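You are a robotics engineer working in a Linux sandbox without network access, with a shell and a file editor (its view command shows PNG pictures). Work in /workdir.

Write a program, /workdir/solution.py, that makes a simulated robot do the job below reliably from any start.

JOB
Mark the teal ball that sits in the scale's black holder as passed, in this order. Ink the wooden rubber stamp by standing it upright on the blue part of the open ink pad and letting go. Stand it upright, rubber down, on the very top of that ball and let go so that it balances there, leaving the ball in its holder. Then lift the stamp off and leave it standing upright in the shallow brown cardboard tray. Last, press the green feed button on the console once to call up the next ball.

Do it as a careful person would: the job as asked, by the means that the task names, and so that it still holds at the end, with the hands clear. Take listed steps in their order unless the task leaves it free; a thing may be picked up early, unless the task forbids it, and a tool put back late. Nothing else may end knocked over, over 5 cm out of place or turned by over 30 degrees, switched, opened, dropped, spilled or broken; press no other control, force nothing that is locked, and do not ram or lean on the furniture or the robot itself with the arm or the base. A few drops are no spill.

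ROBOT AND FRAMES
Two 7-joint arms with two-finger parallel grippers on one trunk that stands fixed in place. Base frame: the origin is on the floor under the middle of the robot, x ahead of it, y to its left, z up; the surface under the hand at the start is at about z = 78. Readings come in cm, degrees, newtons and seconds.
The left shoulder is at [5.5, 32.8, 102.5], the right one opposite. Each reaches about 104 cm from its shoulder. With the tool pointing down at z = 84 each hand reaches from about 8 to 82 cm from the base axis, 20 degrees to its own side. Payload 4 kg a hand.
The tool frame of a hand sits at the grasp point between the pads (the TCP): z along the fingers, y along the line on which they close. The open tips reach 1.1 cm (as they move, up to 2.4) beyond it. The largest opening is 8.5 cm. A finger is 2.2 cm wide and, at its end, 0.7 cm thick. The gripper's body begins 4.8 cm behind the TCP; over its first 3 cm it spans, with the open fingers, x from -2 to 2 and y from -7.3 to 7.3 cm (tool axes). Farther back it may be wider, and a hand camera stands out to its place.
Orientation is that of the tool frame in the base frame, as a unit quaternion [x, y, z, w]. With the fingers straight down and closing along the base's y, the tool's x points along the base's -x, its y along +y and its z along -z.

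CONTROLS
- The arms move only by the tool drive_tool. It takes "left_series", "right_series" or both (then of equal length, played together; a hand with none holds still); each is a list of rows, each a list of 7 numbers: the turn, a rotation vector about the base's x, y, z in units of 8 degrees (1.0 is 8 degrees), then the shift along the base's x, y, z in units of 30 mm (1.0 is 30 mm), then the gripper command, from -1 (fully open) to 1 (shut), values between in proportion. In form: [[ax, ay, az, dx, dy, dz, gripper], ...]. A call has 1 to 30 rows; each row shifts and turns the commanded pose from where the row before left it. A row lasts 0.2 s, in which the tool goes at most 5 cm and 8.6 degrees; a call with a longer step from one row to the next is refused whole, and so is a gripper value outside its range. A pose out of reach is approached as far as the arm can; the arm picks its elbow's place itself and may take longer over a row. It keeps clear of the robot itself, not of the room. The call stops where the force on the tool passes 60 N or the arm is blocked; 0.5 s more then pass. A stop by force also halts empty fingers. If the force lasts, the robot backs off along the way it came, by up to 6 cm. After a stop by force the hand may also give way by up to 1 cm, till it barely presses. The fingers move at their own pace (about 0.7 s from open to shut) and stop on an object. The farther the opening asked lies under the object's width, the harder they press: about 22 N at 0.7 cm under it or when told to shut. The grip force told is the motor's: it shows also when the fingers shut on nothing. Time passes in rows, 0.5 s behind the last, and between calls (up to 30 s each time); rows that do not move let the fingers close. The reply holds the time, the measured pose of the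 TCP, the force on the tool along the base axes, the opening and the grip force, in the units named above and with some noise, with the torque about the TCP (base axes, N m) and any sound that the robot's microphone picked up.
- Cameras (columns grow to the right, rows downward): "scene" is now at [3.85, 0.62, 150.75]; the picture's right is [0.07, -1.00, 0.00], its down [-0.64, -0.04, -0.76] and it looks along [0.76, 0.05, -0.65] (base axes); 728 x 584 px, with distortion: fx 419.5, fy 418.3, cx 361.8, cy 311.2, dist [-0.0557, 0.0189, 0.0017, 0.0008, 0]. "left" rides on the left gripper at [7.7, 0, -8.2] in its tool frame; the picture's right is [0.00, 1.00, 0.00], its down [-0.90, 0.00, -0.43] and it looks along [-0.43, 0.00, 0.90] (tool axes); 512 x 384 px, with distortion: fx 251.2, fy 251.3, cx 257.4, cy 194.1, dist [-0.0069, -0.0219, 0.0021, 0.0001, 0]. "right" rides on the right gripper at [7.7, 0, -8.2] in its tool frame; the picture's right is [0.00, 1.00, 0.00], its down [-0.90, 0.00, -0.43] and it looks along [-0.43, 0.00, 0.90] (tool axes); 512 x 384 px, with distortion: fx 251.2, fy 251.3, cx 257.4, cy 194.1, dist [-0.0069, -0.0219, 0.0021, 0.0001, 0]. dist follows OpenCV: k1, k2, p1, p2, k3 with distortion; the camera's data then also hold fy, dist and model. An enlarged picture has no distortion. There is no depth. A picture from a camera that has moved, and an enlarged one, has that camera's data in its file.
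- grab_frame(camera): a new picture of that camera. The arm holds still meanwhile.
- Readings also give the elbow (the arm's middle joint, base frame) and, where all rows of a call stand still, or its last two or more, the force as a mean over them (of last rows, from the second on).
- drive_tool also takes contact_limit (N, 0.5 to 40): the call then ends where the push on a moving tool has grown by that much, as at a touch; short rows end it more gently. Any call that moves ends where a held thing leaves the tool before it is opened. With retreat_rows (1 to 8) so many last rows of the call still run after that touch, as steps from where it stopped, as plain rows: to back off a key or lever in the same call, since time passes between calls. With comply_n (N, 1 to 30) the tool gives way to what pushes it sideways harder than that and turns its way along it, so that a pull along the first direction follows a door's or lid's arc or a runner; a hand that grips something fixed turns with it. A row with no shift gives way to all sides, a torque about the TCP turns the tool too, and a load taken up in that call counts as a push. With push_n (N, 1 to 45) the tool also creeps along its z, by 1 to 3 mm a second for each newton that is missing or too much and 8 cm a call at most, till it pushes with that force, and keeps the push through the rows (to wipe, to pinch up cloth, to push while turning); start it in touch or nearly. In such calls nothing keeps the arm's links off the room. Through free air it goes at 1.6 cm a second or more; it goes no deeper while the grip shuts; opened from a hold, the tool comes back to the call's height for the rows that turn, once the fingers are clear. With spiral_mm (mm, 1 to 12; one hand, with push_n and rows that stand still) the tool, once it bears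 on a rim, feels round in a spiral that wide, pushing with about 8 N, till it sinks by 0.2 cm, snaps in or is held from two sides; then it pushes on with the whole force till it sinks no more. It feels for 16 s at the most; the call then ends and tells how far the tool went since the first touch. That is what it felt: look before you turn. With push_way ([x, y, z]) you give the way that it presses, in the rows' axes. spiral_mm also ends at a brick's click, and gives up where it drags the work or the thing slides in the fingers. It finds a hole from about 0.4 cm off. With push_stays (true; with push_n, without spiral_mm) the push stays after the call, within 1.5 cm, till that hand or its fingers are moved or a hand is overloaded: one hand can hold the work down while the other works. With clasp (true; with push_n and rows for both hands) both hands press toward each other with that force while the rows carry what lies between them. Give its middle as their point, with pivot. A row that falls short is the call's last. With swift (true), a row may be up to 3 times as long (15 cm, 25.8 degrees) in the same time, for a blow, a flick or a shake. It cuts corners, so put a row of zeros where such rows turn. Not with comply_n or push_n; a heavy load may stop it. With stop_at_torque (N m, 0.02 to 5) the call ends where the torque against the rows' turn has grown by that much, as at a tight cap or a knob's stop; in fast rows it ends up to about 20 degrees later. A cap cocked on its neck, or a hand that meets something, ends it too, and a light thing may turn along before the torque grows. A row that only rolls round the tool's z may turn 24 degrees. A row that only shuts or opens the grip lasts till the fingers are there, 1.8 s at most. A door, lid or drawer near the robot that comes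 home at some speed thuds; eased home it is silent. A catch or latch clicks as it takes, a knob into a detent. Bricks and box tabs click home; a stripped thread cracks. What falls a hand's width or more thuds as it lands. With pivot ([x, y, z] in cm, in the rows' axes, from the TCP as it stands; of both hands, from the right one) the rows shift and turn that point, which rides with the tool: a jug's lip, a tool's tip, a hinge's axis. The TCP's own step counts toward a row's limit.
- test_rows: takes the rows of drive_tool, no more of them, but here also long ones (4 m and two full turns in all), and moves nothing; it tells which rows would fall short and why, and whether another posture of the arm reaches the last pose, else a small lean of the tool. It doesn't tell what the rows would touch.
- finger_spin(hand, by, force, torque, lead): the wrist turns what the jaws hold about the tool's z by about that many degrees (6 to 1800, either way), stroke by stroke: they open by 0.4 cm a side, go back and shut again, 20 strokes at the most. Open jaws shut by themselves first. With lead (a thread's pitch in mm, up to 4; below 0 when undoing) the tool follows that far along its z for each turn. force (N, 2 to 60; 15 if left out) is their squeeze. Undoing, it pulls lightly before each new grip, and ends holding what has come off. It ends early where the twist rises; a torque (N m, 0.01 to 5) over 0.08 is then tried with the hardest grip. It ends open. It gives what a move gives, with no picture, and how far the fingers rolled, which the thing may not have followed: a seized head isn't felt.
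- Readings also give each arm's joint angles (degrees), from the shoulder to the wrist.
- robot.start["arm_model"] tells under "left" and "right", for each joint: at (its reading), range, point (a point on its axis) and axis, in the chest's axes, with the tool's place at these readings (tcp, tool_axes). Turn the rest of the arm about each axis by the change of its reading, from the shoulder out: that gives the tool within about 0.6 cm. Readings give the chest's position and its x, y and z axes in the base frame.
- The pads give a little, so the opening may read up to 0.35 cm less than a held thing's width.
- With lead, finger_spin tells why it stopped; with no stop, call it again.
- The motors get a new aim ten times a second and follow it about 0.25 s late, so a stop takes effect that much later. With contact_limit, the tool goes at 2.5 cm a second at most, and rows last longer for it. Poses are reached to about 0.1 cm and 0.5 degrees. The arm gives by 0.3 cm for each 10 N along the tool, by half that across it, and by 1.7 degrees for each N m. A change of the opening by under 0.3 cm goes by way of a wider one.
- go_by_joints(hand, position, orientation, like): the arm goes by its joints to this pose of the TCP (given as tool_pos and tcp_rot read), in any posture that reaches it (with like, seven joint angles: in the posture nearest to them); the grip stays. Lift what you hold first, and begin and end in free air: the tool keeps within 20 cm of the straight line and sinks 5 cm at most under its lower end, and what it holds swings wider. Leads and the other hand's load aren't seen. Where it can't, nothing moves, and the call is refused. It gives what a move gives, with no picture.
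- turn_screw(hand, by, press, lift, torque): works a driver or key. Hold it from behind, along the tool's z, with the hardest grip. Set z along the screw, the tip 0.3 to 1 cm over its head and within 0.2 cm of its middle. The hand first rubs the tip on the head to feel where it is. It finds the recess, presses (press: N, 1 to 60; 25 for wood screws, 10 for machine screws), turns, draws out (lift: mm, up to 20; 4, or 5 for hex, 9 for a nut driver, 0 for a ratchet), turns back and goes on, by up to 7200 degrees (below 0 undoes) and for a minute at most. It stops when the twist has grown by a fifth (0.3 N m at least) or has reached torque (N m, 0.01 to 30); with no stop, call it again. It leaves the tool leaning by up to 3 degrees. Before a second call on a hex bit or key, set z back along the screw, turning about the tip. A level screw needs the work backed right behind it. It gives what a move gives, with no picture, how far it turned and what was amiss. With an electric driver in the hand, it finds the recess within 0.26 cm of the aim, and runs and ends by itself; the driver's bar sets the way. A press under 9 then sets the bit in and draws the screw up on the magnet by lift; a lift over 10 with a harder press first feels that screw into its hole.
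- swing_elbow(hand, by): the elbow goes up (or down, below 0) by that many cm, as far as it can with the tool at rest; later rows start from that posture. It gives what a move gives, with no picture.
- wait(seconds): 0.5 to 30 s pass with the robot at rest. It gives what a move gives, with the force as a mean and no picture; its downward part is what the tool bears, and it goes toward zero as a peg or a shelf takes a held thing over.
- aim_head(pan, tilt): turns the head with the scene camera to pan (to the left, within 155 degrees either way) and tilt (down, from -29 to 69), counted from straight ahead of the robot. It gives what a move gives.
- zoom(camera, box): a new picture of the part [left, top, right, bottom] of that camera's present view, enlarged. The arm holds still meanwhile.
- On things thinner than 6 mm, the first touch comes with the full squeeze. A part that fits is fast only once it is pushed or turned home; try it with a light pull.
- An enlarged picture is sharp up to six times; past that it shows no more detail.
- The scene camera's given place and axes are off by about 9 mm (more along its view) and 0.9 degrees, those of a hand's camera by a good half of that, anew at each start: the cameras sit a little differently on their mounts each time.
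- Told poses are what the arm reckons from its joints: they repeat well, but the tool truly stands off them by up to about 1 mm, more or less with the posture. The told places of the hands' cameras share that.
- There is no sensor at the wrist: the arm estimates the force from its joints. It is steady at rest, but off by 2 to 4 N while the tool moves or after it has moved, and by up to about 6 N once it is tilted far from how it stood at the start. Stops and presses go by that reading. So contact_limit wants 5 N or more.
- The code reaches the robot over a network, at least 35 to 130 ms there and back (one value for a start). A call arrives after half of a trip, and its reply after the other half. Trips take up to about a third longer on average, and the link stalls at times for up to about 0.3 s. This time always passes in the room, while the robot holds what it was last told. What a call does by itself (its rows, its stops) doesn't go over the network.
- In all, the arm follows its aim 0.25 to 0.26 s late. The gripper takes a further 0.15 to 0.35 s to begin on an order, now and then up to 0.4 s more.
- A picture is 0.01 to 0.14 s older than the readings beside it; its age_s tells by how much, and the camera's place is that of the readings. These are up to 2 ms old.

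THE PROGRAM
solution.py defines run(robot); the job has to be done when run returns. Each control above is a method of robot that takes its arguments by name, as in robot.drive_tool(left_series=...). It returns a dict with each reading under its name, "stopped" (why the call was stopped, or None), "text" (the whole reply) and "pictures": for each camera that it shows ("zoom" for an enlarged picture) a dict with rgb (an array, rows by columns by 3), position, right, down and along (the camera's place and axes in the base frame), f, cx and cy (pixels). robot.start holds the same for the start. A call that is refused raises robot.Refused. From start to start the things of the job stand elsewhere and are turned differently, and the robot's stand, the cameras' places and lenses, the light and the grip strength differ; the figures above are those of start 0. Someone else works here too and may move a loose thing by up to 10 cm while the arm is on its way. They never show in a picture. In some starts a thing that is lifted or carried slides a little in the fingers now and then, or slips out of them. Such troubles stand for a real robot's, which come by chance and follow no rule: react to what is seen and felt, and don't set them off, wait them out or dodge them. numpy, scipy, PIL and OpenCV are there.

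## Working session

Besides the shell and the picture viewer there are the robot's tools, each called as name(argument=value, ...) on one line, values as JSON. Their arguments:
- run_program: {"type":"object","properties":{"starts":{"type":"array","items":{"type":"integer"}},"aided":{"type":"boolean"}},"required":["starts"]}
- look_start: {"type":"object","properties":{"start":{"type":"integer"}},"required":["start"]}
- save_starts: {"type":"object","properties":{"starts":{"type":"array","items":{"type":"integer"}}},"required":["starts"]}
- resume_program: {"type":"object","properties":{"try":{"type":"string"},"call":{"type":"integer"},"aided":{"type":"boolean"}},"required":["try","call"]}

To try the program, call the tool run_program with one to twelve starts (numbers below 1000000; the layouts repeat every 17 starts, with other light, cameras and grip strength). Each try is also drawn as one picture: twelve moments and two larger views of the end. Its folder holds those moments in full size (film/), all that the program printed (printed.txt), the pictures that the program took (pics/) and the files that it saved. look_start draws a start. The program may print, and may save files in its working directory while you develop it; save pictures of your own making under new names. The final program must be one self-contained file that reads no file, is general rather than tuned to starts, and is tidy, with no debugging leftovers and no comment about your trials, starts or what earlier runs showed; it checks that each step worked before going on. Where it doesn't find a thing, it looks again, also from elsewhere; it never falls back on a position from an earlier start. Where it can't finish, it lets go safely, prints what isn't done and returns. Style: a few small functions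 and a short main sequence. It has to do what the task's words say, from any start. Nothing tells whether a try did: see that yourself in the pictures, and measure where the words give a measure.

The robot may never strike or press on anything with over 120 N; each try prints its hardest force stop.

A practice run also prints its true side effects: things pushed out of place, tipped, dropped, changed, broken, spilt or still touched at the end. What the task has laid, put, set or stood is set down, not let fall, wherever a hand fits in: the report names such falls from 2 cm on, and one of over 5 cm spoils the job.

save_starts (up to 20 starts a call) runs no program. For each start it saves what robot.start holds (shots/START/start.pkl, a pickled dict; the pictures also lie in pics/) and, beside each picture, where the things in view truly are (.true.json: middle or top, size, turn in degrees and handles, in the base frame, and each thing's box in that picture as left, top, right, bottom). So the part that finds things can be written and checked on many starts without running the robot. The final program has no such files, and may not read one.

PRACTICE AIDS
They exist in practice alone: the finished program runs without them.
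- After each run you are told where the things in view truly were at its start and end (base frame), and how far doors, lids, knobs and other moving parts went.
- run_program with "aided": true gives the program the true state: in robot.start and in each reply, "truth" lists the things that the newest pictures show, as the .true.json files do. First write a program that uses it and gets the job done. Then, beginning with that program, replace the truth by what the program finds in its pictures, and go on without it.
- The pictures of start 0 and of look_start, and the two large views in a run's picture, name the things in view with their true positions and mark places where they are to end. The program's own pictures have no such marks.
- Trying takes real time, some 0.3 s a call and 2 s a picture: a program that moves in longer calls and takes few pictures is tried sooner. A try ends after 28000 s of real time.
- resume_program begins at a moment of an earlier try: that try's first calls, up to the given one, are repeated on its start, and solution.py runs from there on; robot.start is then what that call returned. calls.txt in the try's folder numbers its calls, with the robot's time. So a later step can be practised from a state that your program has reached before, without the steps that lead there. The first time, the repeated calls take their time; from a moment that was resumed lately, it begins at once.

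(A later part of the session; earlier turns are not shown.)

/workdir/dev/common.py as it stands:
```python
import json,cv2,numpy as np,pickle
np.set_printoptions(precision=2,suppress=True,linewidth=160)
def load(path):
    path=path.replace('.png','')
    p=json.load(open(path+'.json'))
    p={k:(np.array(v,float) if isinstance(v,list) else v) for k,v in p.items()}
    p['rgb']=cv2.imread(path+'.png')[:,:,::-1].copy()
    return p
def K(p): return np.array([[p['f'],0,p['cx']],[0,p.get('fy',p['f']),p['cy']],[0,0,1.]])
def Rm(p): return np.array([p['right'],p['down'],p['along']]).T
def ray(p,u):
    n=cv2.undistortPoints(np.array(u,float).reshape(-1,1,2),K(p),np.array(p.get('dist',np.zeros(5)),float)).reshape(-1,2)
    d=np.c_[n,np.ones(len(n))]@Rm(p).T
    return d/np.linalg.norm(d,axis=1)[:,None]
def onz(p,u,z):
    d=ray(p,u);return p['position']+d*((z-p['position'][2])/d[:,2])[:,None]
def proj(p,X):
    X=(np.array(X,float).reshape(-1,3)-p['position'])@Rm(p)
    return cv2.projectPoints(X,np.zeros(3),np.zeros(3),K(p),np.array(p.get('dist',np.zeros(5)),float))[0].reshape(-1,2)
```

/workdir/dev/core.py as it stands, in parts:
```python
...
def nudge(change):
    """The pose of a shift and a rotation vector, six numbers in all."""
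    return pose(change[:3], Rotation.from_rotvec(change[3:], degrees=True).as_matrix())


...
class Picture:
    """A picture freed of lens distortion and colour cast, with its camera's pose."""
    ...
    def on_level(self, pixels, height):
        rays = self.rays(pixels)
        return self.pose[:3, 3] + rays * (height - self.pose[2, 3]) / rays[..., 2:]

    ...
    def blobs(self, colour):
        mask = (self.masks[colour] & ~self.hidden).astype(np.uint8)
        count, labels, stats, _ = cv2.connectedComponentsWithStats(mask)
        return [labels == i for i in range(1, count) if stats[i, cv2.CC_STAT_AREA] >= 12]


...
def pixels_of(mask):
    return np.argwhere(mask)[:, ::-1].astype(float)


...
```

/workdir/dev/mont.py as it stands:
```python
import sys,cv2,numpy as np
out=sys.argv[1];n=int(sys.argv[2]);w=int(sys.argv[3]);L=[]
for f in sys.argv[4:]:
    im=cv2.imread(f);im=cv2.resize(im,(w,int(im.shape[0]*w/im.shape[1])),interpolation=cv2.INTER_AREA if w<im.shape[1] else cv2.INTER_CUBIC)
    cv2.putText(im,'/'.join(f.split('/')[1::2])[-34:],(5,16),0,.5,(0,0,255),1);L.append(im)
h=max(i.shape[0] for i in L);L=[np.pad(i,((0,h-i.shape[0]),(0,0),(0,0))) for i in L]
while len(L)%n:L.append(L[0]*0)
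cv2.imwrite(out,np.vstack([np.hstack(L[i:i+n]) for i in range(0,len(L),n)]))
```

```bash
cd /workdir && cut -c1-200 runs/007_start0/printed.txt; ls runs/007_start0
```

```text
2 drive 4.0 [ 47.23 -48.57 112.93] [  12   21   51   72  -16   95 -144] gap 6.1@1 F [-0.2, -0.2, 0.5] w 8.52   
3 drive 6.0 [ 27.21 -48.59 112.92] [  21  -13   44   99    9   90 -157] gap 16.6@1 F [-1.6, 0.0, 0.9] w 8.52   
4 go_by 8.7 [ 32.74 -35.02 134.6 ] [  23  -26    8   80   14   89 -128] gap 7.4@1 F [-1.5, -0.1, 4.0] w 8.52 like [0 0 0 0 0 0 0]  
5 go_by 10.9 [ 36.91 -22.2  143.77] [  27  -17  -17   69   34   87 -100] gap 6.3@10 F [0.2, -0.5, 1.3] w 8.52 like [1 0 0 0 0 1 0]  
6 go_by 13.3 [ 56.82  -9.76 133.42] [ 30  14 -29  67  63  81 -72] gap 12.5@10 F [-0.1, -0.1, 4.3] w 8.52 like [1 0 1 0 0 0 0]  
    8 ball True [ 79.73 -16.72 113.26] [-0.07  0.18  0.26] corr [0. 0. 0.] [0. 0. 0.] res [0.]
9 go_by 16.3 [ 52.17  -8.75 128.21] [ 30   6 -32  92  71  71 -39] gap 8.5@10 F [-0.6, 0.1, 3.5] w 8.52 like [-2  0 -2  0  0  0  0]  
10 go_by 17.1 [ 52.19  -8.74 128.2 ] [ 30   6 -32  92  71  71 -39] gap 8.5@10 F [-0.4, -0.4, 3.6] w 8.52 like [-2  0 -2  0  0  0  0]  
11 go_by 18.0 [ 52.19  -8.74 128.2 ] [ 30   6 -32  92  71  71 -39] gap 8.5@10 F [-0.1, 0.1, 3.3] w 8.52 like [-2  0 -2  0  0  0  0]  
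    12 ball True [ 79.61 -16.84 113.15] [-0.19  0.06  0.15] corr [0.09 0.07 0.05] [-0.07  0.07  0.01] res [0.01 0.03]
13 go_by 20.3 [ 63.01  -7.03 120.42] [ 36  32 -28  74  85  88 -54] gap 8.7@0 F [-1.4, 0.3, 6.2] w 8.52 like [ 1 -1  2  0 -1 -1  0]  
14 go_by 21.1 [ 63.    -7.02 120.43] [ 36  32 -28  74  85  88 -54] gap 8.6@0 F [-1.5, 1.2, 5.5] w 8.52 like [ 1 -1  2  0 -1 -1  0]  
15 go_by 22.0 [ 63.    -7.03 120.43] [ 36  32 -28  74  85  88 -54] gap 8.6@0 F [-1.5, 1.1, 5.2] w 8.52 like [ 1 -1  2  0 -1 -1  0]  
    16 ball True [ 79.7  -16.8  113.11] [-0.1   0.1   0.11] corr [-0.04  0.16  0.17] [0.13 0.17 0.03] res [0.04 0.04 0.04]
17 go_by 24.4 [ 57.12   3.96 105.66] [ 38  31 -24  81  58  62 -46] gap 12.6@10 F [0.5, 2.1, 2.3] w 8.52 like [ 0  0 -1  0  0  0  0]  
18 go_by 26.7 [48.38 15.45 99.95] [ 41  29 -17  88  31  35 -38] gap 11.0@10 F [-0.4, 2.5, 1.6] w 8.52 like [ 1  0  1  0 -1  0  1]  
19 go_by 28.9 [ 45.82  23.45 103.45] [ 43  28 -14  94   8   9 -34] gap 10.2@10 F [-2.0, 1.0, -0.1] w 8.52 like [ 0  0 -1  0  3  0 -2]  
20 go_by 31.1 [ 51.51  22.67 110.02] [ 45  26 -10 101 -21 -17 -24] gap 9.5@10 F [-2.4, 0.5, -0.4] w 8.52 like [-1  0 -1  0  0  0  0]  
21 go_by 33.2 [ 59.71   9.56 114.12] [ 48  24  -4 108 -48 -43 -17] gap 8.6@10 F [-1.4, 1.6, 1.8] w 8.52 like [0 0 0 0 0 0 0]  
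22 go_by 35.4 [ 59.82 -11.99 115.19] [ 50  23   0 115 -74 -69 -10] gap 7.9@10 F [-0.5, 0.7, 3.9] w 8.52 like [0 0 0 0 0 0 0]  
    23 ball True [ 79.79 -16.81 113.02] [-0.01  0.09  0.02] corr [-0.15  0.1   0.28] [0.08 0.27 0.02] res [0.04 0.04 0.04 0.02]
24 go_by 38.0 [ 62.52 -15.91 117.51] [ 38  21  -9 100 -93 -68  17] gap 4.8@0 F [-0.1, 0.0, 3.7] w 8.52 like [ 1  0  1  1  0  1 -1]  
25 go_by 40.2 [ 63.89 -16.5  120.35] [  26   20  -20   82 -112  -69   46] gap 4.1@0 F [0.5, -2.1, 2.9] w 8.52 like [0 0 0 0 0 0 0]  
26 go_by 42.5 [ 64.59 -14.27 126.74] [  13   18  -30   66 -132  -68   74] gap 8.7@0 F [-0.8, -0.1, 3.8] w 8.52 like [0 0 0 0 0 0 0]  
    27 ball True [ 79.81 -16.83 113.01] [0.01 0.07 0.01] corr [-0.15  0.09  0.32] [0.08 0.29 0.01] res [0.05 0.04 0.04 0.02 0.02]
    28 detect ink pad None 
    29 detect ink pad [60.21  4.62 79.4 ] tilt 0 err [3.11 0.42] yaw 12/13.0
30 go_by 45.9 [ 50.39   6.37 108.02] [  36   34  -33   64 -138  -81  102] gap 12.4@1 F [-1.5, -0.5, 2.0] w 8.52 like [-1  1 -3  0  2 -1 -1]  
31 go_by 46.7 [ 50.44   6.36 108.07] [  36   34  -33   64 -138  -81  102] gap 12.4@1 F [-1.7, -0.8, 1.4] w 8.52 like [-1  1 -3  0  2 -1 -1]  
32 go_by 47.6 [ 50.44   6.36 108.07] [  36   34  -33   64 -138  -81  102] gap 12.4@1 F [-1.5, -0.4, 1.5] w 8.52 like [-1  1 -3  0  2 -1 -1]  
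    33 detect ink pad [57.09  3.89 79.41] tilt 0 err [-0.01 -0.31] yaw 13/13.0
    34 detect stamp [50.3  -8.35 78.  ] tilt 0 err [-0.1  -0.05 -0.  ] yaw -68/115.0 {'tilt': 0, 'foot_top_z': [78.0, 85.4]}
35 go_by 51.2 [ 50.4    2.97 101.24] [  42   39  -21   66 -141  -84   85] gap 13.4@10 F [-0.3, -0.1, 2.9] w 8.52 like [ 0  0  1  0 -1  0  1]  
36 go_by 53.0 [49.77 -0.89 96.23] [  47   45  -14   67 -140  -88   64] gap 14.5@10 F [0.5, -1.5, 3.7] w 8.52 like [-2  0 -3  0  2 -1 -1]  
37 go_by 54.8 [48.9  -4.76 93.14] [  53   50   -3   69 -142  -91   47] gap 13.6@8 F [0.1, -0.5, 5.1] w 8.52 like [-1  0 -3  0  2 -1 -1]  
    38 track stamp OK iou 0.90 at [50.42 -8.32 77.99] d [ 0.12  0.02 -0.01] tilt 0.0 err [ 0.02 -0.02 -0.01] yaw -65/115.0 {'tilt': 0, 'foot_top_z': [78.0, 85.4]}
39 drive 58.0 [49.89 -6.96 87.61] [  51   53   -3   74 -140  -84   43] gap 8.1@8 F [-0.6, -0.8, 4.3] w 8.52 15  
    40 track stamp OK iou 0.94 at [50.38 -8.31 77.98] d [-0.04  0.01 -0.  ] tilt 0.0 err [-0.02 -0.01 -0.02] yaw -65/115.0 {'tilt': 0, 'foot_top_z': [78.0, 85.4]}
41 drive 60.5 [50.33 -8.39 83.86] [  50   55   -3   77 -139  -78   40] gap 4.3@8 F [-1.5, -1.8, 3.4] w 8.52 15  
    42 track stamp OK iou 0.96 at [50.37 -8.3  77.99] d [-0.01  0.02  0.  ] tilt 0.0 err [-0.03  0.   -0.01] yaw -65/115.0 {'tilt': 0, 'foot_top_z': [78.0, 85.4]}
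43 drive 62.8 [50.33 -8.32 83.88] [  50   55   -3   77 -139  -79   40] gap 4.4@8 F [-1.4, -1.7, 3.1] w 2.92   
44 drive 64.0 [50.32 -8.33 85.38] [  50   53   -2   77 -140  -79   42] gap 5.9@8 F [-1.1, -1.6, 2.7] w 2.92 15  
45 drive 65.8 [48.98 -4.71 93.15] [  53   50   -3   68 -141  -92   46] gap 13.6@8 F [-0.1, -0.2, 3.5] w 2.92   
    46 track stamp OK iou 0.97 at [49.2  -4.71 87.29] d [0.14 0.01 0.04] tilt 1.6 err [ 0.   -0.04 -0.01] yaw -65/115.0 {'tilt': 1, 'foot_top_z': [87.2, 94.7]}
47 go_by 67.8 [ 50.51  -1.28 103.07] [  46   34  -19   78 -129  -82   53] gap 10.4@10 F [-0.4, 0.5, 1.4] w 2.92 like [-1  0 -1  0  0  0  0]  
48 go_by 69.3 [ 52.58   1.58 104.95] [  41   29  -27   90 -114  -69   60] gap 11.2@10 F [-0.9, 0.0, 2.9] w 2.92 like [0 0 0 0 0 0 0]  
49 go_by 71.0 [53.23  3.76 94.42] [ 36  35 -29 102 -98 -52  67] gap 11.9@1 F [-0.5, 1.4, 0.7] w 2.92 like [0 0 1 0 0 1 0]  
    50 track ink pad OK iou 0.91 at [57.57  3.93 79.41] d [0.47 0.04 0.  ] tilt 0.0 err [ 0.47 -0.27] yaw 14/13.0
51 drive 75.0 [57.56  3.94 87.87] [ 35  44 -25 100 -89 -48  61] gap 8.2@8 F [0.0, 0.0, 2.9] w 2.92 15  
    52 track stamp OK iou 0.97 at [57.57  3.93 82.  ] d [-0.03 -0.07 -0.01] tilt 0.3 err [-0.01  0.03 -0.  ] yaw 6/-175.0 {'tilt': 1, 'foot_top_z': [82.0, 89.4]}
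53 drive 76.5 [57.46  3.96 86.26] [ 36  46 -24 101 -86 -48  57] gap 6.6@8 F [-0.3, 0.5, 2.9] w 2.92 15  
    54 track stamp OK iou 0.97 at [57.55  3.82 80.38] d [ 0.02 -0.13 -0.01] tilt 0.7 err [ 0.01 -0.06 -0.02] yaw 7/-175.0 {'tilt': 1, 'foot_top_z': [80.4, 87.9]}
55 drive 81.1 [57.51  3.99 85.26] [ 37  47 -23 100 -86 -48  55] gap 5.6@8 F [-0.2, 0.6, 2.5] w 2.92 5 stopped in row 19 (right hand): the force on the tool changed by as much as was asked; the command
56 drive 83.4 [57.48  3.98 85.21] [ 36  47 -23 100 -86 -48  56] gap 5.6@8 F [0.4, 0.3, 2.2] w 8.52   
57 drive 85.4 [53.67  3.78 94.62] [ 36  35 -28 102 -98 -51  68] gap 12.2@1 F [-0.1, 2.0, 2.4] w 8.52   
58 wait 87.6 [53.68  3.79 94.59] [ 36  35 -28 102 -98 -51  68] gap 12.1@1 F [-1.2, 2.3, 2.3] w 8.52   
    59 track stamp OK iou 0.88 at [57.6   3.91 79.21] d [ 0.01  0.05 -0.2 ] tilt 0.3 err [ 0.08  0.02 -0.19] yaw 3/-176.0 {'tilt': 0, 'foot_top_z': [79.4, 86.8]}
    60 track ink pad OK iou 0.81 at [56.74  4.45 79.43] d [-0.83  0.52  0.01] tilt 0.0 err [-0.26  0.25] yaw 14/13.0
61 go_by 90.1 [54.8   6.43 93.48] [ 52  44 -16  93 -98 -64  55] gap 12.2@10 F [-0.1, -0.4, 3.5] w 8.52 like [0 0 0 0 0 0 0]  
62 go_by 91.4 [53.95  7.61 93.65] [  62   51   -7   86 -101  -74   47] gap 11.8@11 F [0.0, 0.4, 4.6] w 8.52 like [0 0 0 0 0 0 0]  
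63 go_by 92.6 [52.45  6.51 93.54] [  69   55    0   81 -108  -79   45] gap 9.5@9 F [0.1, 2.7, 4.5] w 8.52 like [0 0 0 1 0 0 0]  
    64 track stamp OK iou 0.87 at [57.66  3.87 79.39] d [ 0.06 -0.03 -0.01] tilt 0.0 err [ 0.16 -0.02 -0.01] yaw -1/-176.0 {'tilt': 0, 'foot_top_z': [79.4, 86.8]}
65 drive 95.9 [55.65  4.94 88.5 ] [  66   60    2   80 -105  -75   41] gap 9.0@8 F [-1.1, 0.5, 5.1] w 8.52 15  
    66 track stamp OK iou 0.90 at [57.66  3.85 79.37] d [ 0.   -0.02 -0.02] tilt 0.0 err [ 0.16 -0.05 -0.03] yaw 0/-176.0 {'tilt': 0, 'foot_top_z': [79.4, 86.8]}
67 drive 98.4 [57.64  3.75 85.28] [  64   63    2   80 -103  -72   38] gap 5.7@8 F [-0.4, 0.4, 2.9] w 8.52 15  
    68 track stamp OK iou 0.93 at [57.59  3.83 79.35] d [-0.07 -0.02 -0.02] tilt 0.1 err [ 0.09 -0.06 -0.05] yaw 1/-176.0 {'tilt': 0, 'foot_top_z': [79.4, 86.8]}
69 drive 100.7 [57.61  3.77 85.32] [  64   63    2   81 -103  -72   38] gap 5.8@8 F [-0.1, 0.8, 2.5] w 2.92   
70 drive 101.9 [57.59  3.83 86.82] [  64   62    2   81 -104  -73   40] gap 7.3@8 F [-2.2, 1.2, 2.9] w 2.92 15  
71 drive 103.7 [52.47  6.45 93.42] [  68   55   -1   80 -108  -80   45] gap 9.7@9 F [0.6, -1.2, 5.3] w 2.92   
    72 track stamp OK iou 0.96 at [52.45  6.32 87.22] d [ 0.01 -0.2  -0.23] tilt 1.6 err [ 0.14 -0.14 -0.28] yaw 3/-176.0 {'tilt': 1, 'foot_top_z': [87.5, 94.9]}
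73 go_by 105.7 [ 57.56   3.27 106.23] [  60   40   -3   80 -108  -76   63] gap 7.5@10 F [-1.0, 0.2, 2.8] w 2.92 like [-2  0 -3  0  1 -1  0]  
74 go_by 107.5 [ 60.55  -3.   120.06] [  52   25   -3   80 -110  -70   81] gap 7.1@10 F [-1.6, 0.3, 2.9] w 2.92 like [-2  0 -3  0  1 -1  0]  
75 go_by 109.4 [ 60.28 -11.85 134.22] [  44   10   -4   80 -111  -65   99] gap 11.5@10 F [-0.1, 0.1, 4.1] w 2.92 like [-3  0 -4  0  1 -1 -1]  
    76 ball True [ 79.82 -16.84 113.  ] [0.02 0.06 0.  ] corr [-0.15 -0.03  0.31] [-0.11  0.28  0.08] res [0.05 0.05 0.06 0.01 0.02 0.09]
77 drive 118.3 [ 79.65 -16.91 132.72] [  26   28   -1   56 -122  -48  116] gap 7.6@0 F [-2.1, -0.1, 2.6] w 2.92 15  
    78 track stamp OK iou 0.96 at [ 79.8  -16.96 126.48] d [ 0.   -0.02 -0.03] tilt 1.1 err [ 0.26 -0.18 -0.32] yaw 16/-163.0 {'tilt': 2, 'foot_top_z': [126.7, 134.3]}
79 drive 119.8 [ 79.55 -16.77 131.25] [  29   28    3   60 -120  -46  111] gap 6.2@0 F [-0.5, 1.8, 3.0] w 2.92 15  
    80 track stamp OK iou 0.95 at [ 79.76 -16.82 124.96] d [-0.03  0.04 -0.06] tilt 0.5 err [ 0.29 -0.13 -0.44] yaw 16/-164.0 {'tilt': 2, 'foot_top_z': [125.3, 132.9]}
81 drive 125.5 [ 79.5  -16.76 129.8 ] [  30   28    4   63 -117  -45  106] gap 4.8@0 F [-0.1, -0.3, 6.3] w 2.92 5  
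82 drive 127.2 [ 79.52 -16.79 129.57] [  31   28    4   62 -117  -46  106] gap 4.6@0 F [-2.5, -0.4, 3.7] w 8.52   
83 drive 129.3 [ 74.06 -15.29 138.38] [  31   23   -2   54 -124  -56  121] gap 10.0@2 F [-1.8, -0.3, 3.1] w 8.52   
84 wait 131.4 [ 74.08 -15.31 138.39] [  31   23   -2   54 -124  -56  120] gap 10.1@2 F [-2.1, -0.7, 3.3] w 8.52   
    85 track stamp OK iou 0.89 at [ 79.98 -16.7  123.84] d [ 0.21  0.11 -0.16] tilt 4.1 err [ 0.22  0.   -0.07] yaw 16/-160.0 {'tilt': 2, 'foot_top_z': [123.9, 131.4]}
    86 track stamp OK iou 0.90 at [ 80.03 -16.71 123.7 ] d [ 0.05 -0.   -0.14] tilt 3.7 err [ 0.29 -0.02 -0.21] yaw 17/-160.0 {'tilt': 2, 'foot_top_z': [123.9, 131.4]}
87 drive 135.1 [ 77.55 -15.94 132.86] [  30   26    2   60 -122  -48  114] gap 7.9@0 F [-1.3, -1.2, 6.0] w 8.52 15  
    88 track stamp OK iou 0.93 at [ 79.99 -16.79 123.61] d [-0.05 -0.08 -0.09] tilt 2.8 err [ 0.35 -0.11 -0.29] yaw 18/-160.0 {'tilt': 2, 'foot_top_z': [123.9, 131.4]}
89 drive 137.7 [ 79.93 -16.48 129.49] [  29   28    3   62 -120  -44  110] gap 4.5@0 F [-1.5, 0.5, 6.2] w 8.52 15  
    90 track stamp OK iou 0.94 at [ 79.88 -16.67 123.65] d [-0.11  0.12  0.04] tilt 1.5 err [ 0.29 -0.07 -0.25] yaw 17/-160.0 {'tilt': 2, 'foot_top_z': [123.9, 131.4]}
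91 drive 139.9 [ 79.92 -16.46 129.56] [  29   28    3   62 -120  -44  110] gap 4.5@0 F [-0.4, 0.3, 5.1] w 2.92   
92 drive 141.2 [ 79.93 -16.51 131.02] [  28   28    1   59 -121  -46  113] gap 5.9@0 F [-0.9, -0.7, 3.5] w 2.92 15  
93 drive 143.0 [ 74.3  -15.04 137.64] [  31   23   -2   55 -123  -56  119] gap 10.3@2 F [0.5, 0.3, 3.8] w 2.92   
    94 track stamp OK iou 0.94 at [ 74.21 -15.62 131.74] d [-0.05 -0.37  0.01] tilt 5.1 err [ 0.25 -0.2  -0.28] yaw 13/-160.0 {'tilt': 2, 'foot_top_z': [132.0, 139.5]}
    95 detect tray None 
    96 detect tray [56.33 34.99 78.41] tilt 0 err [3.43 0.99] yaw -1/-90.0
97 go_by 146.8 [ 43.05  24.38 103.55] [  45   34  -32   82 -125  -44  118] gap 10.7@10 F [0.3, 2.6, 0.4] w 2.92 like [-1  1 -2  0  1 -1  0]  
98 go_by 148.3 [ 43.06  24.38 103.57] [  45   33  -32   82 -125  -44  118] gap 10.6@10 F [0.3, 2.5, 0.1] w 2.92 like [-1  0 -2  0  1 -1  0]  
99 go_by 149.2 [ 43.06  24.38 103.56] [  45   33  -32   82 -125  -44  118] gap 10.6@10 F [0.3, 2.6, 0.5] w 2.92 like [-1  0 -2  0  1 -1  0]  
    100 detect tray [52.83 34.04 78.38] tilt 0 err [-0.07  0.04] yaw -0/-90.0
101 go_by 151.8 [ 46.57  24.48 103.61] [  47   36  -33   86 -100  -48   92] gap 10.7@10 F [-2.5, 0.7, 1.8] w 2.92 like [0 0 0 0 0 0 0]  
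102 go_by 154.0 [ 49.04  26.86 100.61] [ 51  43 -30  89 -75 -52  65] gap 11.2@11 F [-1.9, 1.0, 2.3] w 2.92 like [ 1 -1  2  0 -1  1  0]  
103 go_by 156.2 [48.07 30.85 92.43] [ 52  55 -28  93 -47 -58  37] gap 10.8@11 F [-0.2, 1.6, 0.0] w 2.92 like [ 1 -1  2  0 -1  1 -1]  
    104 track tray OK iou 0.99 at [52.83 34.02 78.38] d [-0.   -0.02  0.  ] tilt 0.0 err [-0.07  0.02] yaw 0/-90.0
105 drive 160.3 [52.85 34.04 86.84] [ 52  65 -25  82 -43 -53  37] gap 6.9@8 F [-2.0, 1.1, 1.0] w 2.92 15  
106 drive 161.5 [52.77 34.17 85.38] [ 52  66 -25  82 -41 -54  36] gap 5.4@8 F [-2.2, -0.2, 2.4] w 2.92 15  
107 drive 167.4 [52.87 34.2  84.14] [ 52  68 -24  81 -40 -55  34] gap 4.1@8 F [-0.8, 1.5, 1.0] w 2.92 5 stopped in row 26 (right hand): the force on the tool changed by as much as was asked; the comma
108 drive 169.2 [52.79 34.14 84.16] [ 52  68 -24  81 -40 -54  34] gap 4.1@8 F [-1.1, 1.3, 1.6] w 8.52   
109 drive 171.2 [48.1  30.73 92.47] [ 53  55 -26  94 -47 -57  35] gap 11.1@11 F [-1.4, 2.2, 1.2] w 8.52   
110 wait 173.4 [48.12 30.75 92.46] [ 53  55 -26  94 -47 -57  35] gap 11.1@11 F [-1.2, 1.9, 1.8] w 8.52   
    111 outline 0.75
114 go_by 176.9 [ 57.86  10.93 104.17] [ 32  30 -29  97 -89 -38  79] gap 12.0@1 F [-1.6, -0.2, 2.2] w 8.52 like [0 0 1 0 0 1 0]  
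115 go_by 177.8 [ 57.86  10.96 104.14] [ 32  31 -29  97 -89 -38  79] gap 11.9@1 F [-1.8, -0.6, 2.1] w 8.52 like [0 0 1 0 0 1 0]  
116 go_by 178.6 [ 57.86  10.96 104.14] [ 32  31 -29  97 -89 -38  79] gap 11.9@1 F [-1.8, -0.7, 1.9] w 8.52 like [0 0 1 0 0 1 0]  
118 go_by 181.4 [71.15 17.15 96.  ] [  32   55  -32   58 -110  -46  113] gap 8.5@1 F [1.2, 1.8, 0.9] w 8.52 like [-1  0 -2  0  2 -1 -1]  
119 go_by 182.3 [71.12 17.16 96.04] [  32   55  -32   58 -110  -46  113] gap 8.5@1 F [1.2, 1.9, 0.5] w 8.52 like [-1  0 -2  0  2 -1 -1]  
120 go_by 183.2 [71.12 17.16 96.03] [  32   55  -32   58 -110  -46  113] gap 8.5@1 F [1.1, 1.7, 0.7] w 8.52 like [-1  0 -2  0  2 -1 -1]  
press_feed: the feed button is not to be seen
122 drive 184.4 [71.12 17.16 96.03] [  32   55  -32   58 -110  -46  113] gap 8.5@1 F [1.0, 1.8, 0.8] w 8.52   
125 go_by 186.8 [ 63.42  13.   109.43] [  29   38  -33   62 -131  -55  132] gap 8.7@1 F [0.8, 1.3, 1.1] w 8.52 like [-1  0 -3  0  2 -1 -1]  
126 go_by 187.7 [ 63.44  13.   109.4 ] [  29   38  -33   62 -131  -55  132] gap 8.7@1 F [1.0, 0.8, 1.2] w 8.52 like [-1  0 -3  0  2 -1 -1]  
127 go_by 188.5 [ 63.44  13.   109.4 ] [  29   38  -33   62 -131  -55  132] gap 8.7@1 F [1.0, 0.5, 1.3] w 8.52 like [-1  0 -3  0  2 -1 -1]  
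129 go_by 190.5 [72.61 17.07 96.38] [  30   59  -33   41 -135  -54  149] gap 7.6@1 F [-1.8, 1.4, 2.2] w 8.52 like [-1  1 -3  0  3 -1 -1]  
130 go_by 191.3 [72.6  17.02 96.41] [  30   59  -33   41 -135  -54  149] gap 7.5@1 F [-1.4, 1.5, 2.0] w 8.52 like [-1  1 -3  0  3 -1 -1]  
131 go_by 192.2 [72.6  17.02 96.4 ] [  30   59  -33   41 -135  -54  149] gap 7.5@1 F [-1.1, 1.5, 1.7] w 8.52 like [-1  1 -3  0  3 -1 -1]  
133 drive 194.4 [72.6  17.02 96.4 ] [  30   59  -33   41 -135  -54  149] gap 7.5@1 F [-0.7, 1.6, 1.6] w 0.0   
134 drive 198.7 [75.37 18.33 87.91] [  30   68  -33   36 -132  -49  149] gap 2.4@5 F [-0.5, -0.2, 1.1] w 0.0 15  
135 drive 204.6 [75.39 18.27 86.42] [  30   69  -32   39 -130  -46  147] gap 0.9@5 F [-2.2, 0.8, 8.1] w 0.0 14  click, thud
136 drive 205.8 [75.25 18.35 88.22] [  31   68  -32   35 -134  -50  150] gap 2.7@5 F [-0.8, 1.0, 0.8] w 0.0   
137 drive 207.6 [72.7  16.99 96.42] [  30   59  -34   42 -133  -54  148] gap 7.3@1 F [-2.5, 1.5, -0.1] w 0.0   
138 drive 209.4 [72.68 17.03 96.45] [  30   59  -34   42 -133  -54  148] gap 7.3@1 F [-2.1, 1.5, 0.5] w 8.52   
cpu 6
calls.txt
dbg_038.jpg
dbg_040.jpg
dbg_042.jpg
dbg_046.jpg
dbg_050.jpg
dbg_052.jpg
dbg_054.jpg
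dbg_059.jpg
dbg_060.jpg
dbg_064.jpg
dbg_066.jpg
dbg_068.jpg
dbg_072.jpg
dbg_078.jpg
dbg_080.jpg
dbg_085.jpg
dbg_086.jpg
dbg_088.jpg
dbg_090.jpg
dbg_094.jpg
dbg_104.jpg
dbg_111.jpg
film
film.png
pics
printed.txt
solution.py
```

View /workdir/runs/007_start0/film.png

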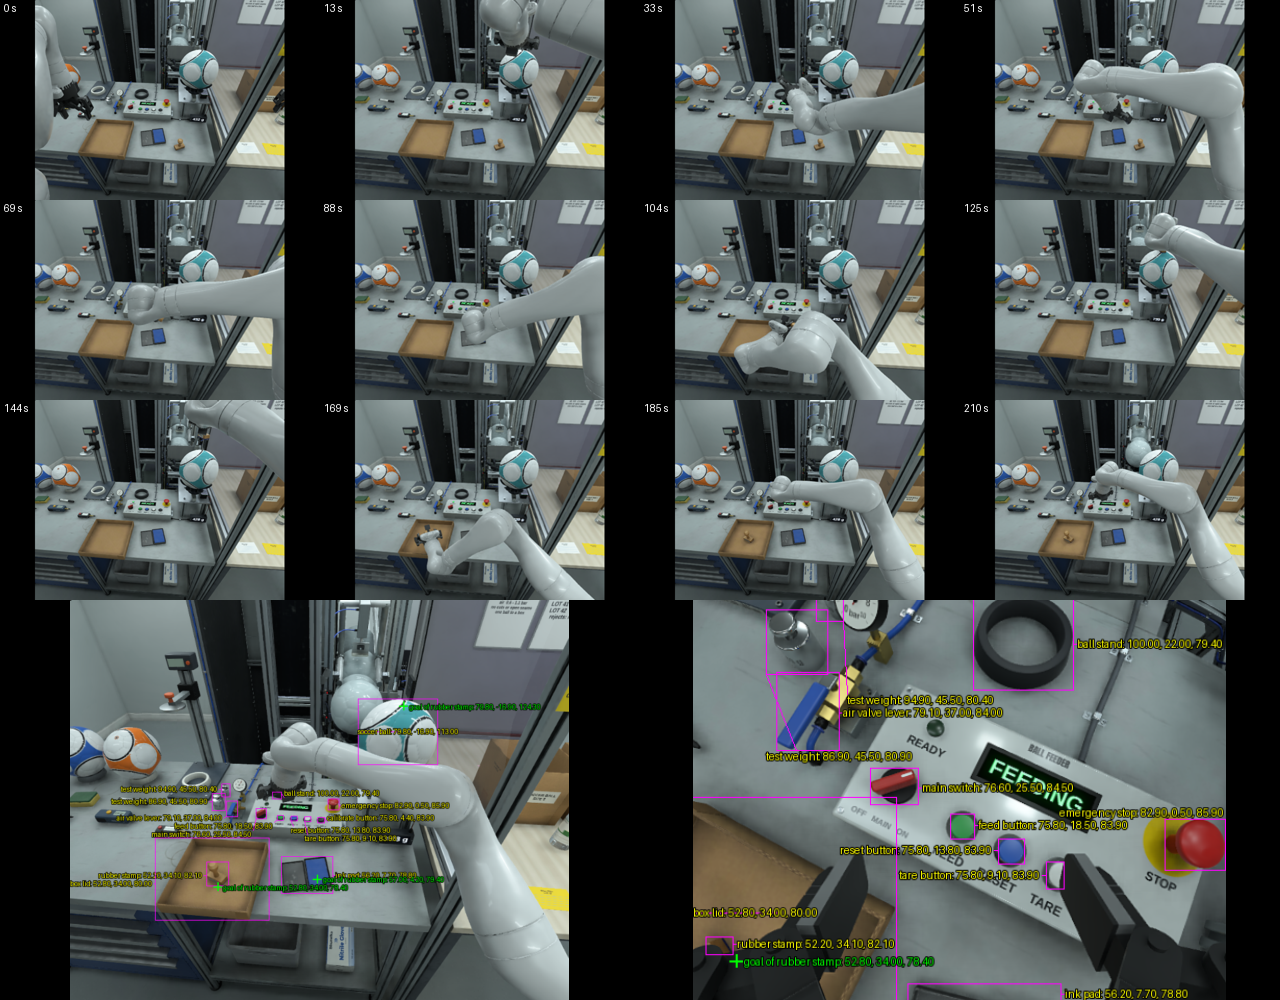

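```bash
cd /workdir && R=runs/007_start0 && python3 dev/mont.py dev/a.png 4 500 $R/dbg_042.jpg $R/dbg_046.jpg $R/dbg_050.jpg $R/dbg_060.jpg $R/dbg_064.jpg $R/dbg_068.jpg $R/dbg_072.jpg $R/dbg_080.jpg $R/dbg_085.jpg $R/dbg_090.jpg $R/dbg_094.jpg $R/dbg_104.jpg $R/dbg_111.jpg $R/pics/121_right.png $R/pics/033_right.png $R/pics/076_*.png; ls $R/pics | grep -v json | tr '\n' ' '
```

```text
000_left.png 000_right.png 000_scene.png 001_scene.png 009_right.png 010_zoom.png 014_zoom.png 019_zoom.png 028_zoom.png 033_zoom.png 034_right.png 035_scene.png 039_right.png 040_right.png 045_right.png 048_right.png 050_right.png 055_zoom.png 060_right.png 063_zoom.png 065_zoom.png 072_right.png 073_right.png 078_right.png 080_right.png 083_right.png 088_zoom.png 093_zoom.png 096_zoom.png 098_zoom.png 104_right.png 105_right.png 108_right.png 110_right.png 115_zoom.png 116_right.png 117_scene.png 121_right.png 126_right.png 135_zoom.png 136_right.png 137_scene.png 141_right.png 146_right.png 148_right.png 149_scene.png 153_right.png 157_right.png 166_right.png [ WARN:0@0.043] global loadsave.cpp:275 findDecoder imread_('runs/007_start0/pics/033_right.png'): can't open/read file: check file path/integrity
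Traceback (most recent call last):
  File "/workdir/dev/mont.py", line 4, in <module>
    im=cv2.imread(f);im=cv2.resize(im,(w,int(im.shape[0]*w/im.shape[1])),interpolation=cv2.INTER_AREA if w<im.shape[1] else cv2.INTER_CUBIC)
                                             ^^^^^^^^
AttributeError: 'NoneType' object has no attribute 'shape'
```

View /workdir/dev/a.png

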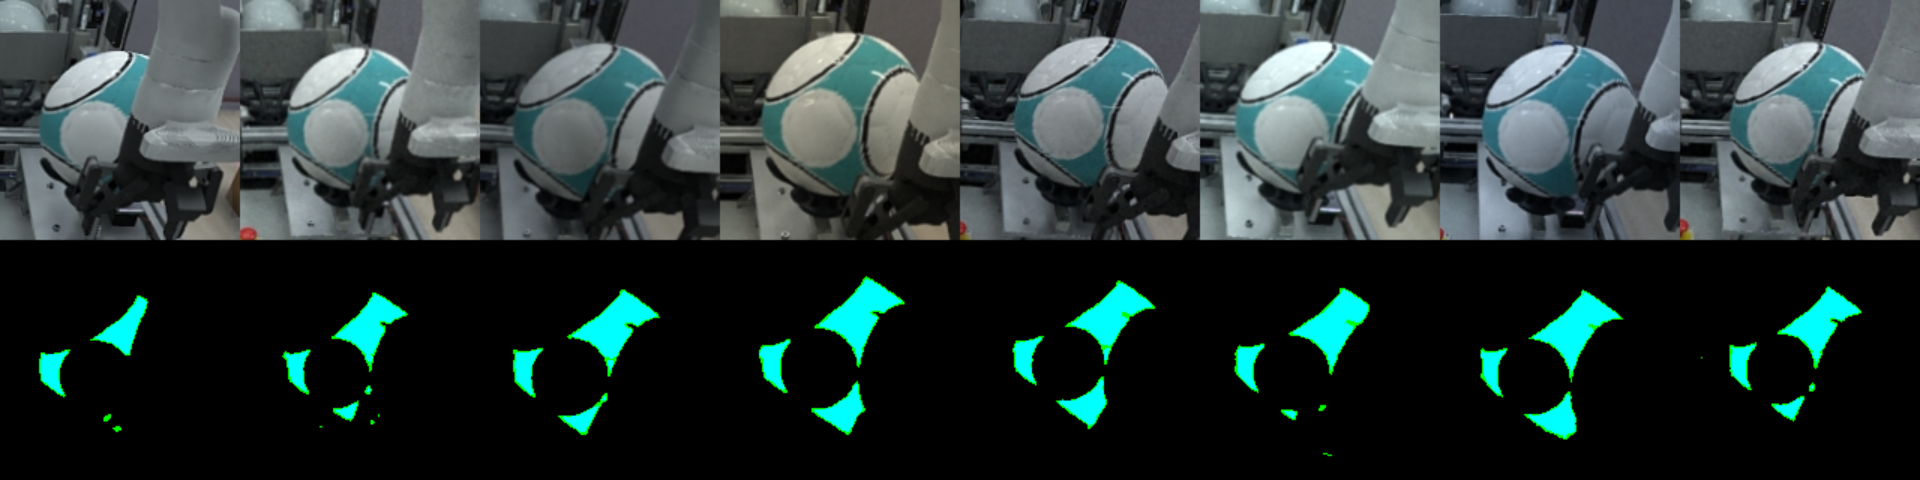

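```bash
cd /workdir && R=runs/007_start0 && python3 dev/mont.py dev/a.png 4 500 $R/dbg_042.jpg $R/dbg_046.jpg $R/dbg_050.jpg $R/dbg_060.jpg $R/dbg_064.jpg $R/dbg_068.jpg $R/dbg_072.jpg $R/dbg_080.jpg $R/dbg_085.jpg $R/dbg_090.jpg $R/dbg_094.jpg $R/dbg_104.jpg $R/dbg_111.jpg $R/pics/146_right.png $R/pics/039_right.png $R/pics/093_zoom.png
```

```text
(no output)
```

View /workdir/dev/a.png

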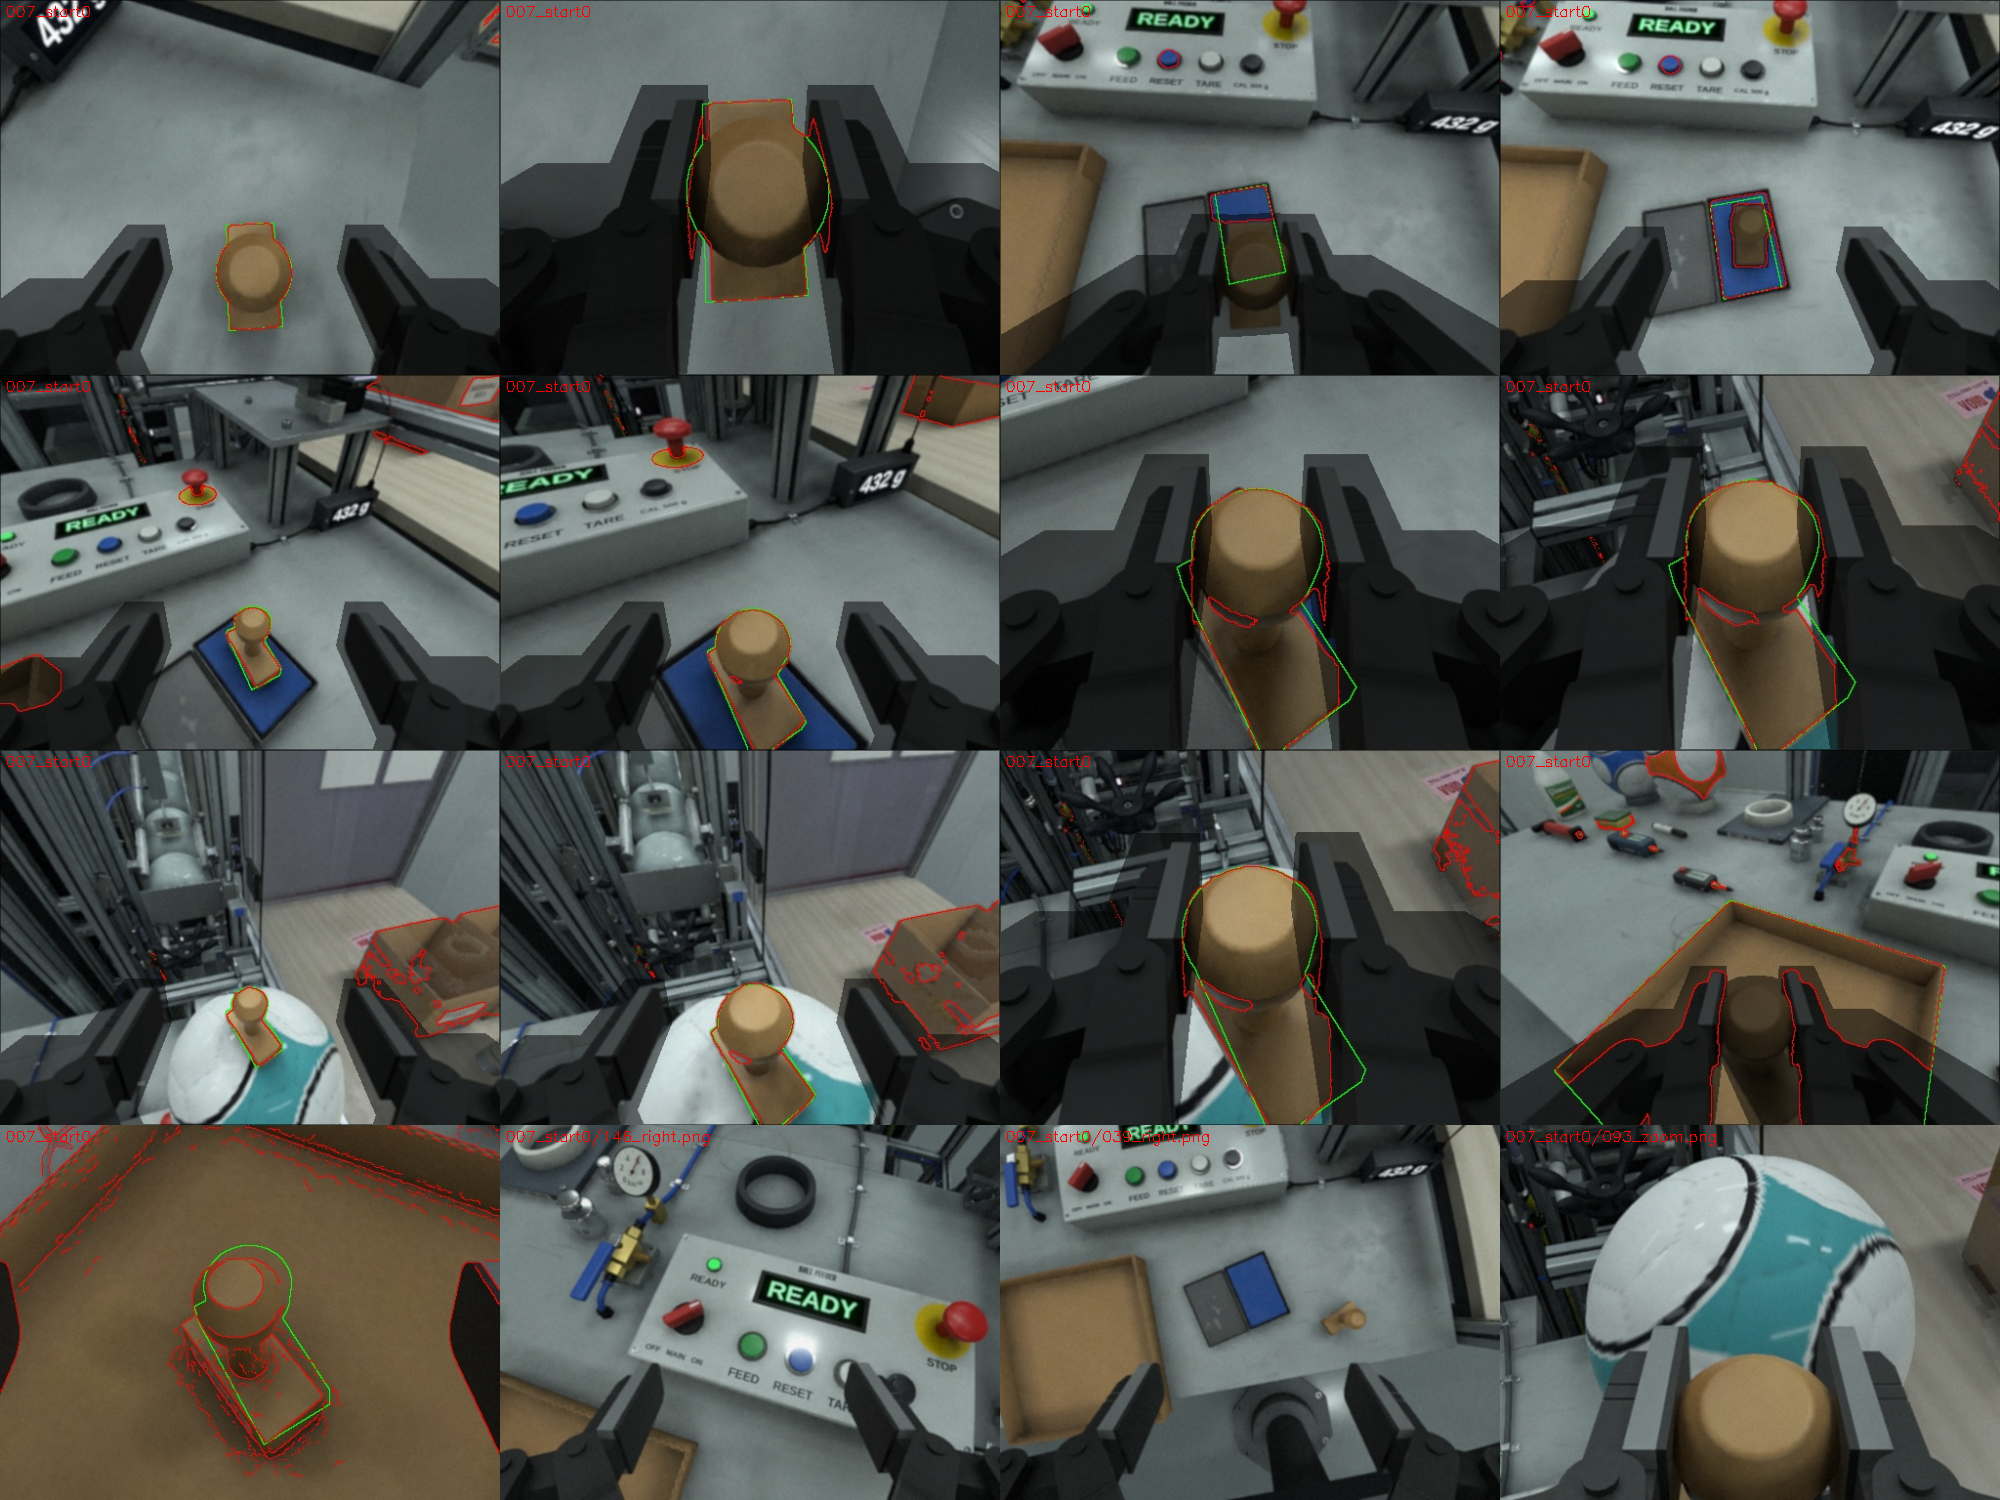

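```bash
cd /workdir/dev && cat > t_pad.py <<'E'
from core import *
from common import load
np.set_printoptions(precision=2,suppress=True,linewidth=200)
corr=nudge(np.array([-0.15,0.09,0.32,0.08,0.29,0.01]))
for f in ('039_right','040_right','073_right'):
    p=Picture(load('../runs/007_start0/pics/'+f),np.array([-.04,.05]),corr)
    b=max(p.blobs('blue'),key=np.sum)
    for z in (79.4,):
        P=p.on_level(pixels_of(b),z)[:,:2].astype(np.float32);print(f,z,cv2.minAreaRect(P))
E
python3 t_pad.py; grep -h -A12 '"ink pad"' ../shots/0/pics/000_scene.true.json | head -5 | cut -c1-900; cd ..; R=runs/007_start0; python3 dev/mont.py dev/a.png 3 660 $R/pics/088_zoom.png $R/pics/098_zoom.png $R/pics/135_zoom.png runs/004_start0/pics/067_zoom.png runs/004_start0/pics/071_zoom.png runs/004_start0/pics/073_zoom.png
```

```text
039_right 79.4 ((57.1378288269043, 4.192742347717285), (10.380965232849121, 6.602942943572998), 13.17596435546875)
040_right 79.4 ((57.12518310546875, 4.193684101104736), (10.346033096313477, 6.6064677238464355), 13.150527954101562)
073_right 79.4 ((57.08852767944336, 4.203619956970215), (10.298270225524902, 6.540995121002197), 13.086287498474121)
{"time_s": 0.0, "things": [{"name": "rubber stamp", "centre": [50.4, -8.3, 81.7], "size": [5.8, 3.0, 7.4], "yaw": 115.0, "tilt": 0, "foot_top_z": [78.0, 85.4], "box": [405, 404, 437, 440]}, {"name": "ink pad", "top": [57.1, 4.2, 79.4], "size": [9.6, 5.8], "yaw": 13.0}, {"name": "soccer ball", "centre": [79.8, -16.9, 113.0], "size": [22.0, 22.0, 22.0], "yaw": -90.0, "tilt": 0, "foot_top_z": [102.0, 124.0], "box": [420, 144, 537, 260]}, {"name": "box lid", "top": [52.9, 34.0, 78.4], "size": [24.6, 24.6], "yaw": -90.0}, {"name": "feed button", "centre": [75.8, 18.5, 83.9], "handles": [[75.8, 18.5, 84.3]], "moves": "slides",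 "axis": [0.0, 0.0, -1.0], "now": -0.0, "shut_open": [0.0, 0.4], "box": [302, 314, 311, 321]}, {"name": "index card", "centre": [53.0, -48.0, 78.1], "size": [12.7, 7.6, 0.1], "yaw": -87.0, "tilt": 0, "foot_top_z": [78.0, 78.1], "box": [585, 414, 657, 449]}, {"name": "box 
```

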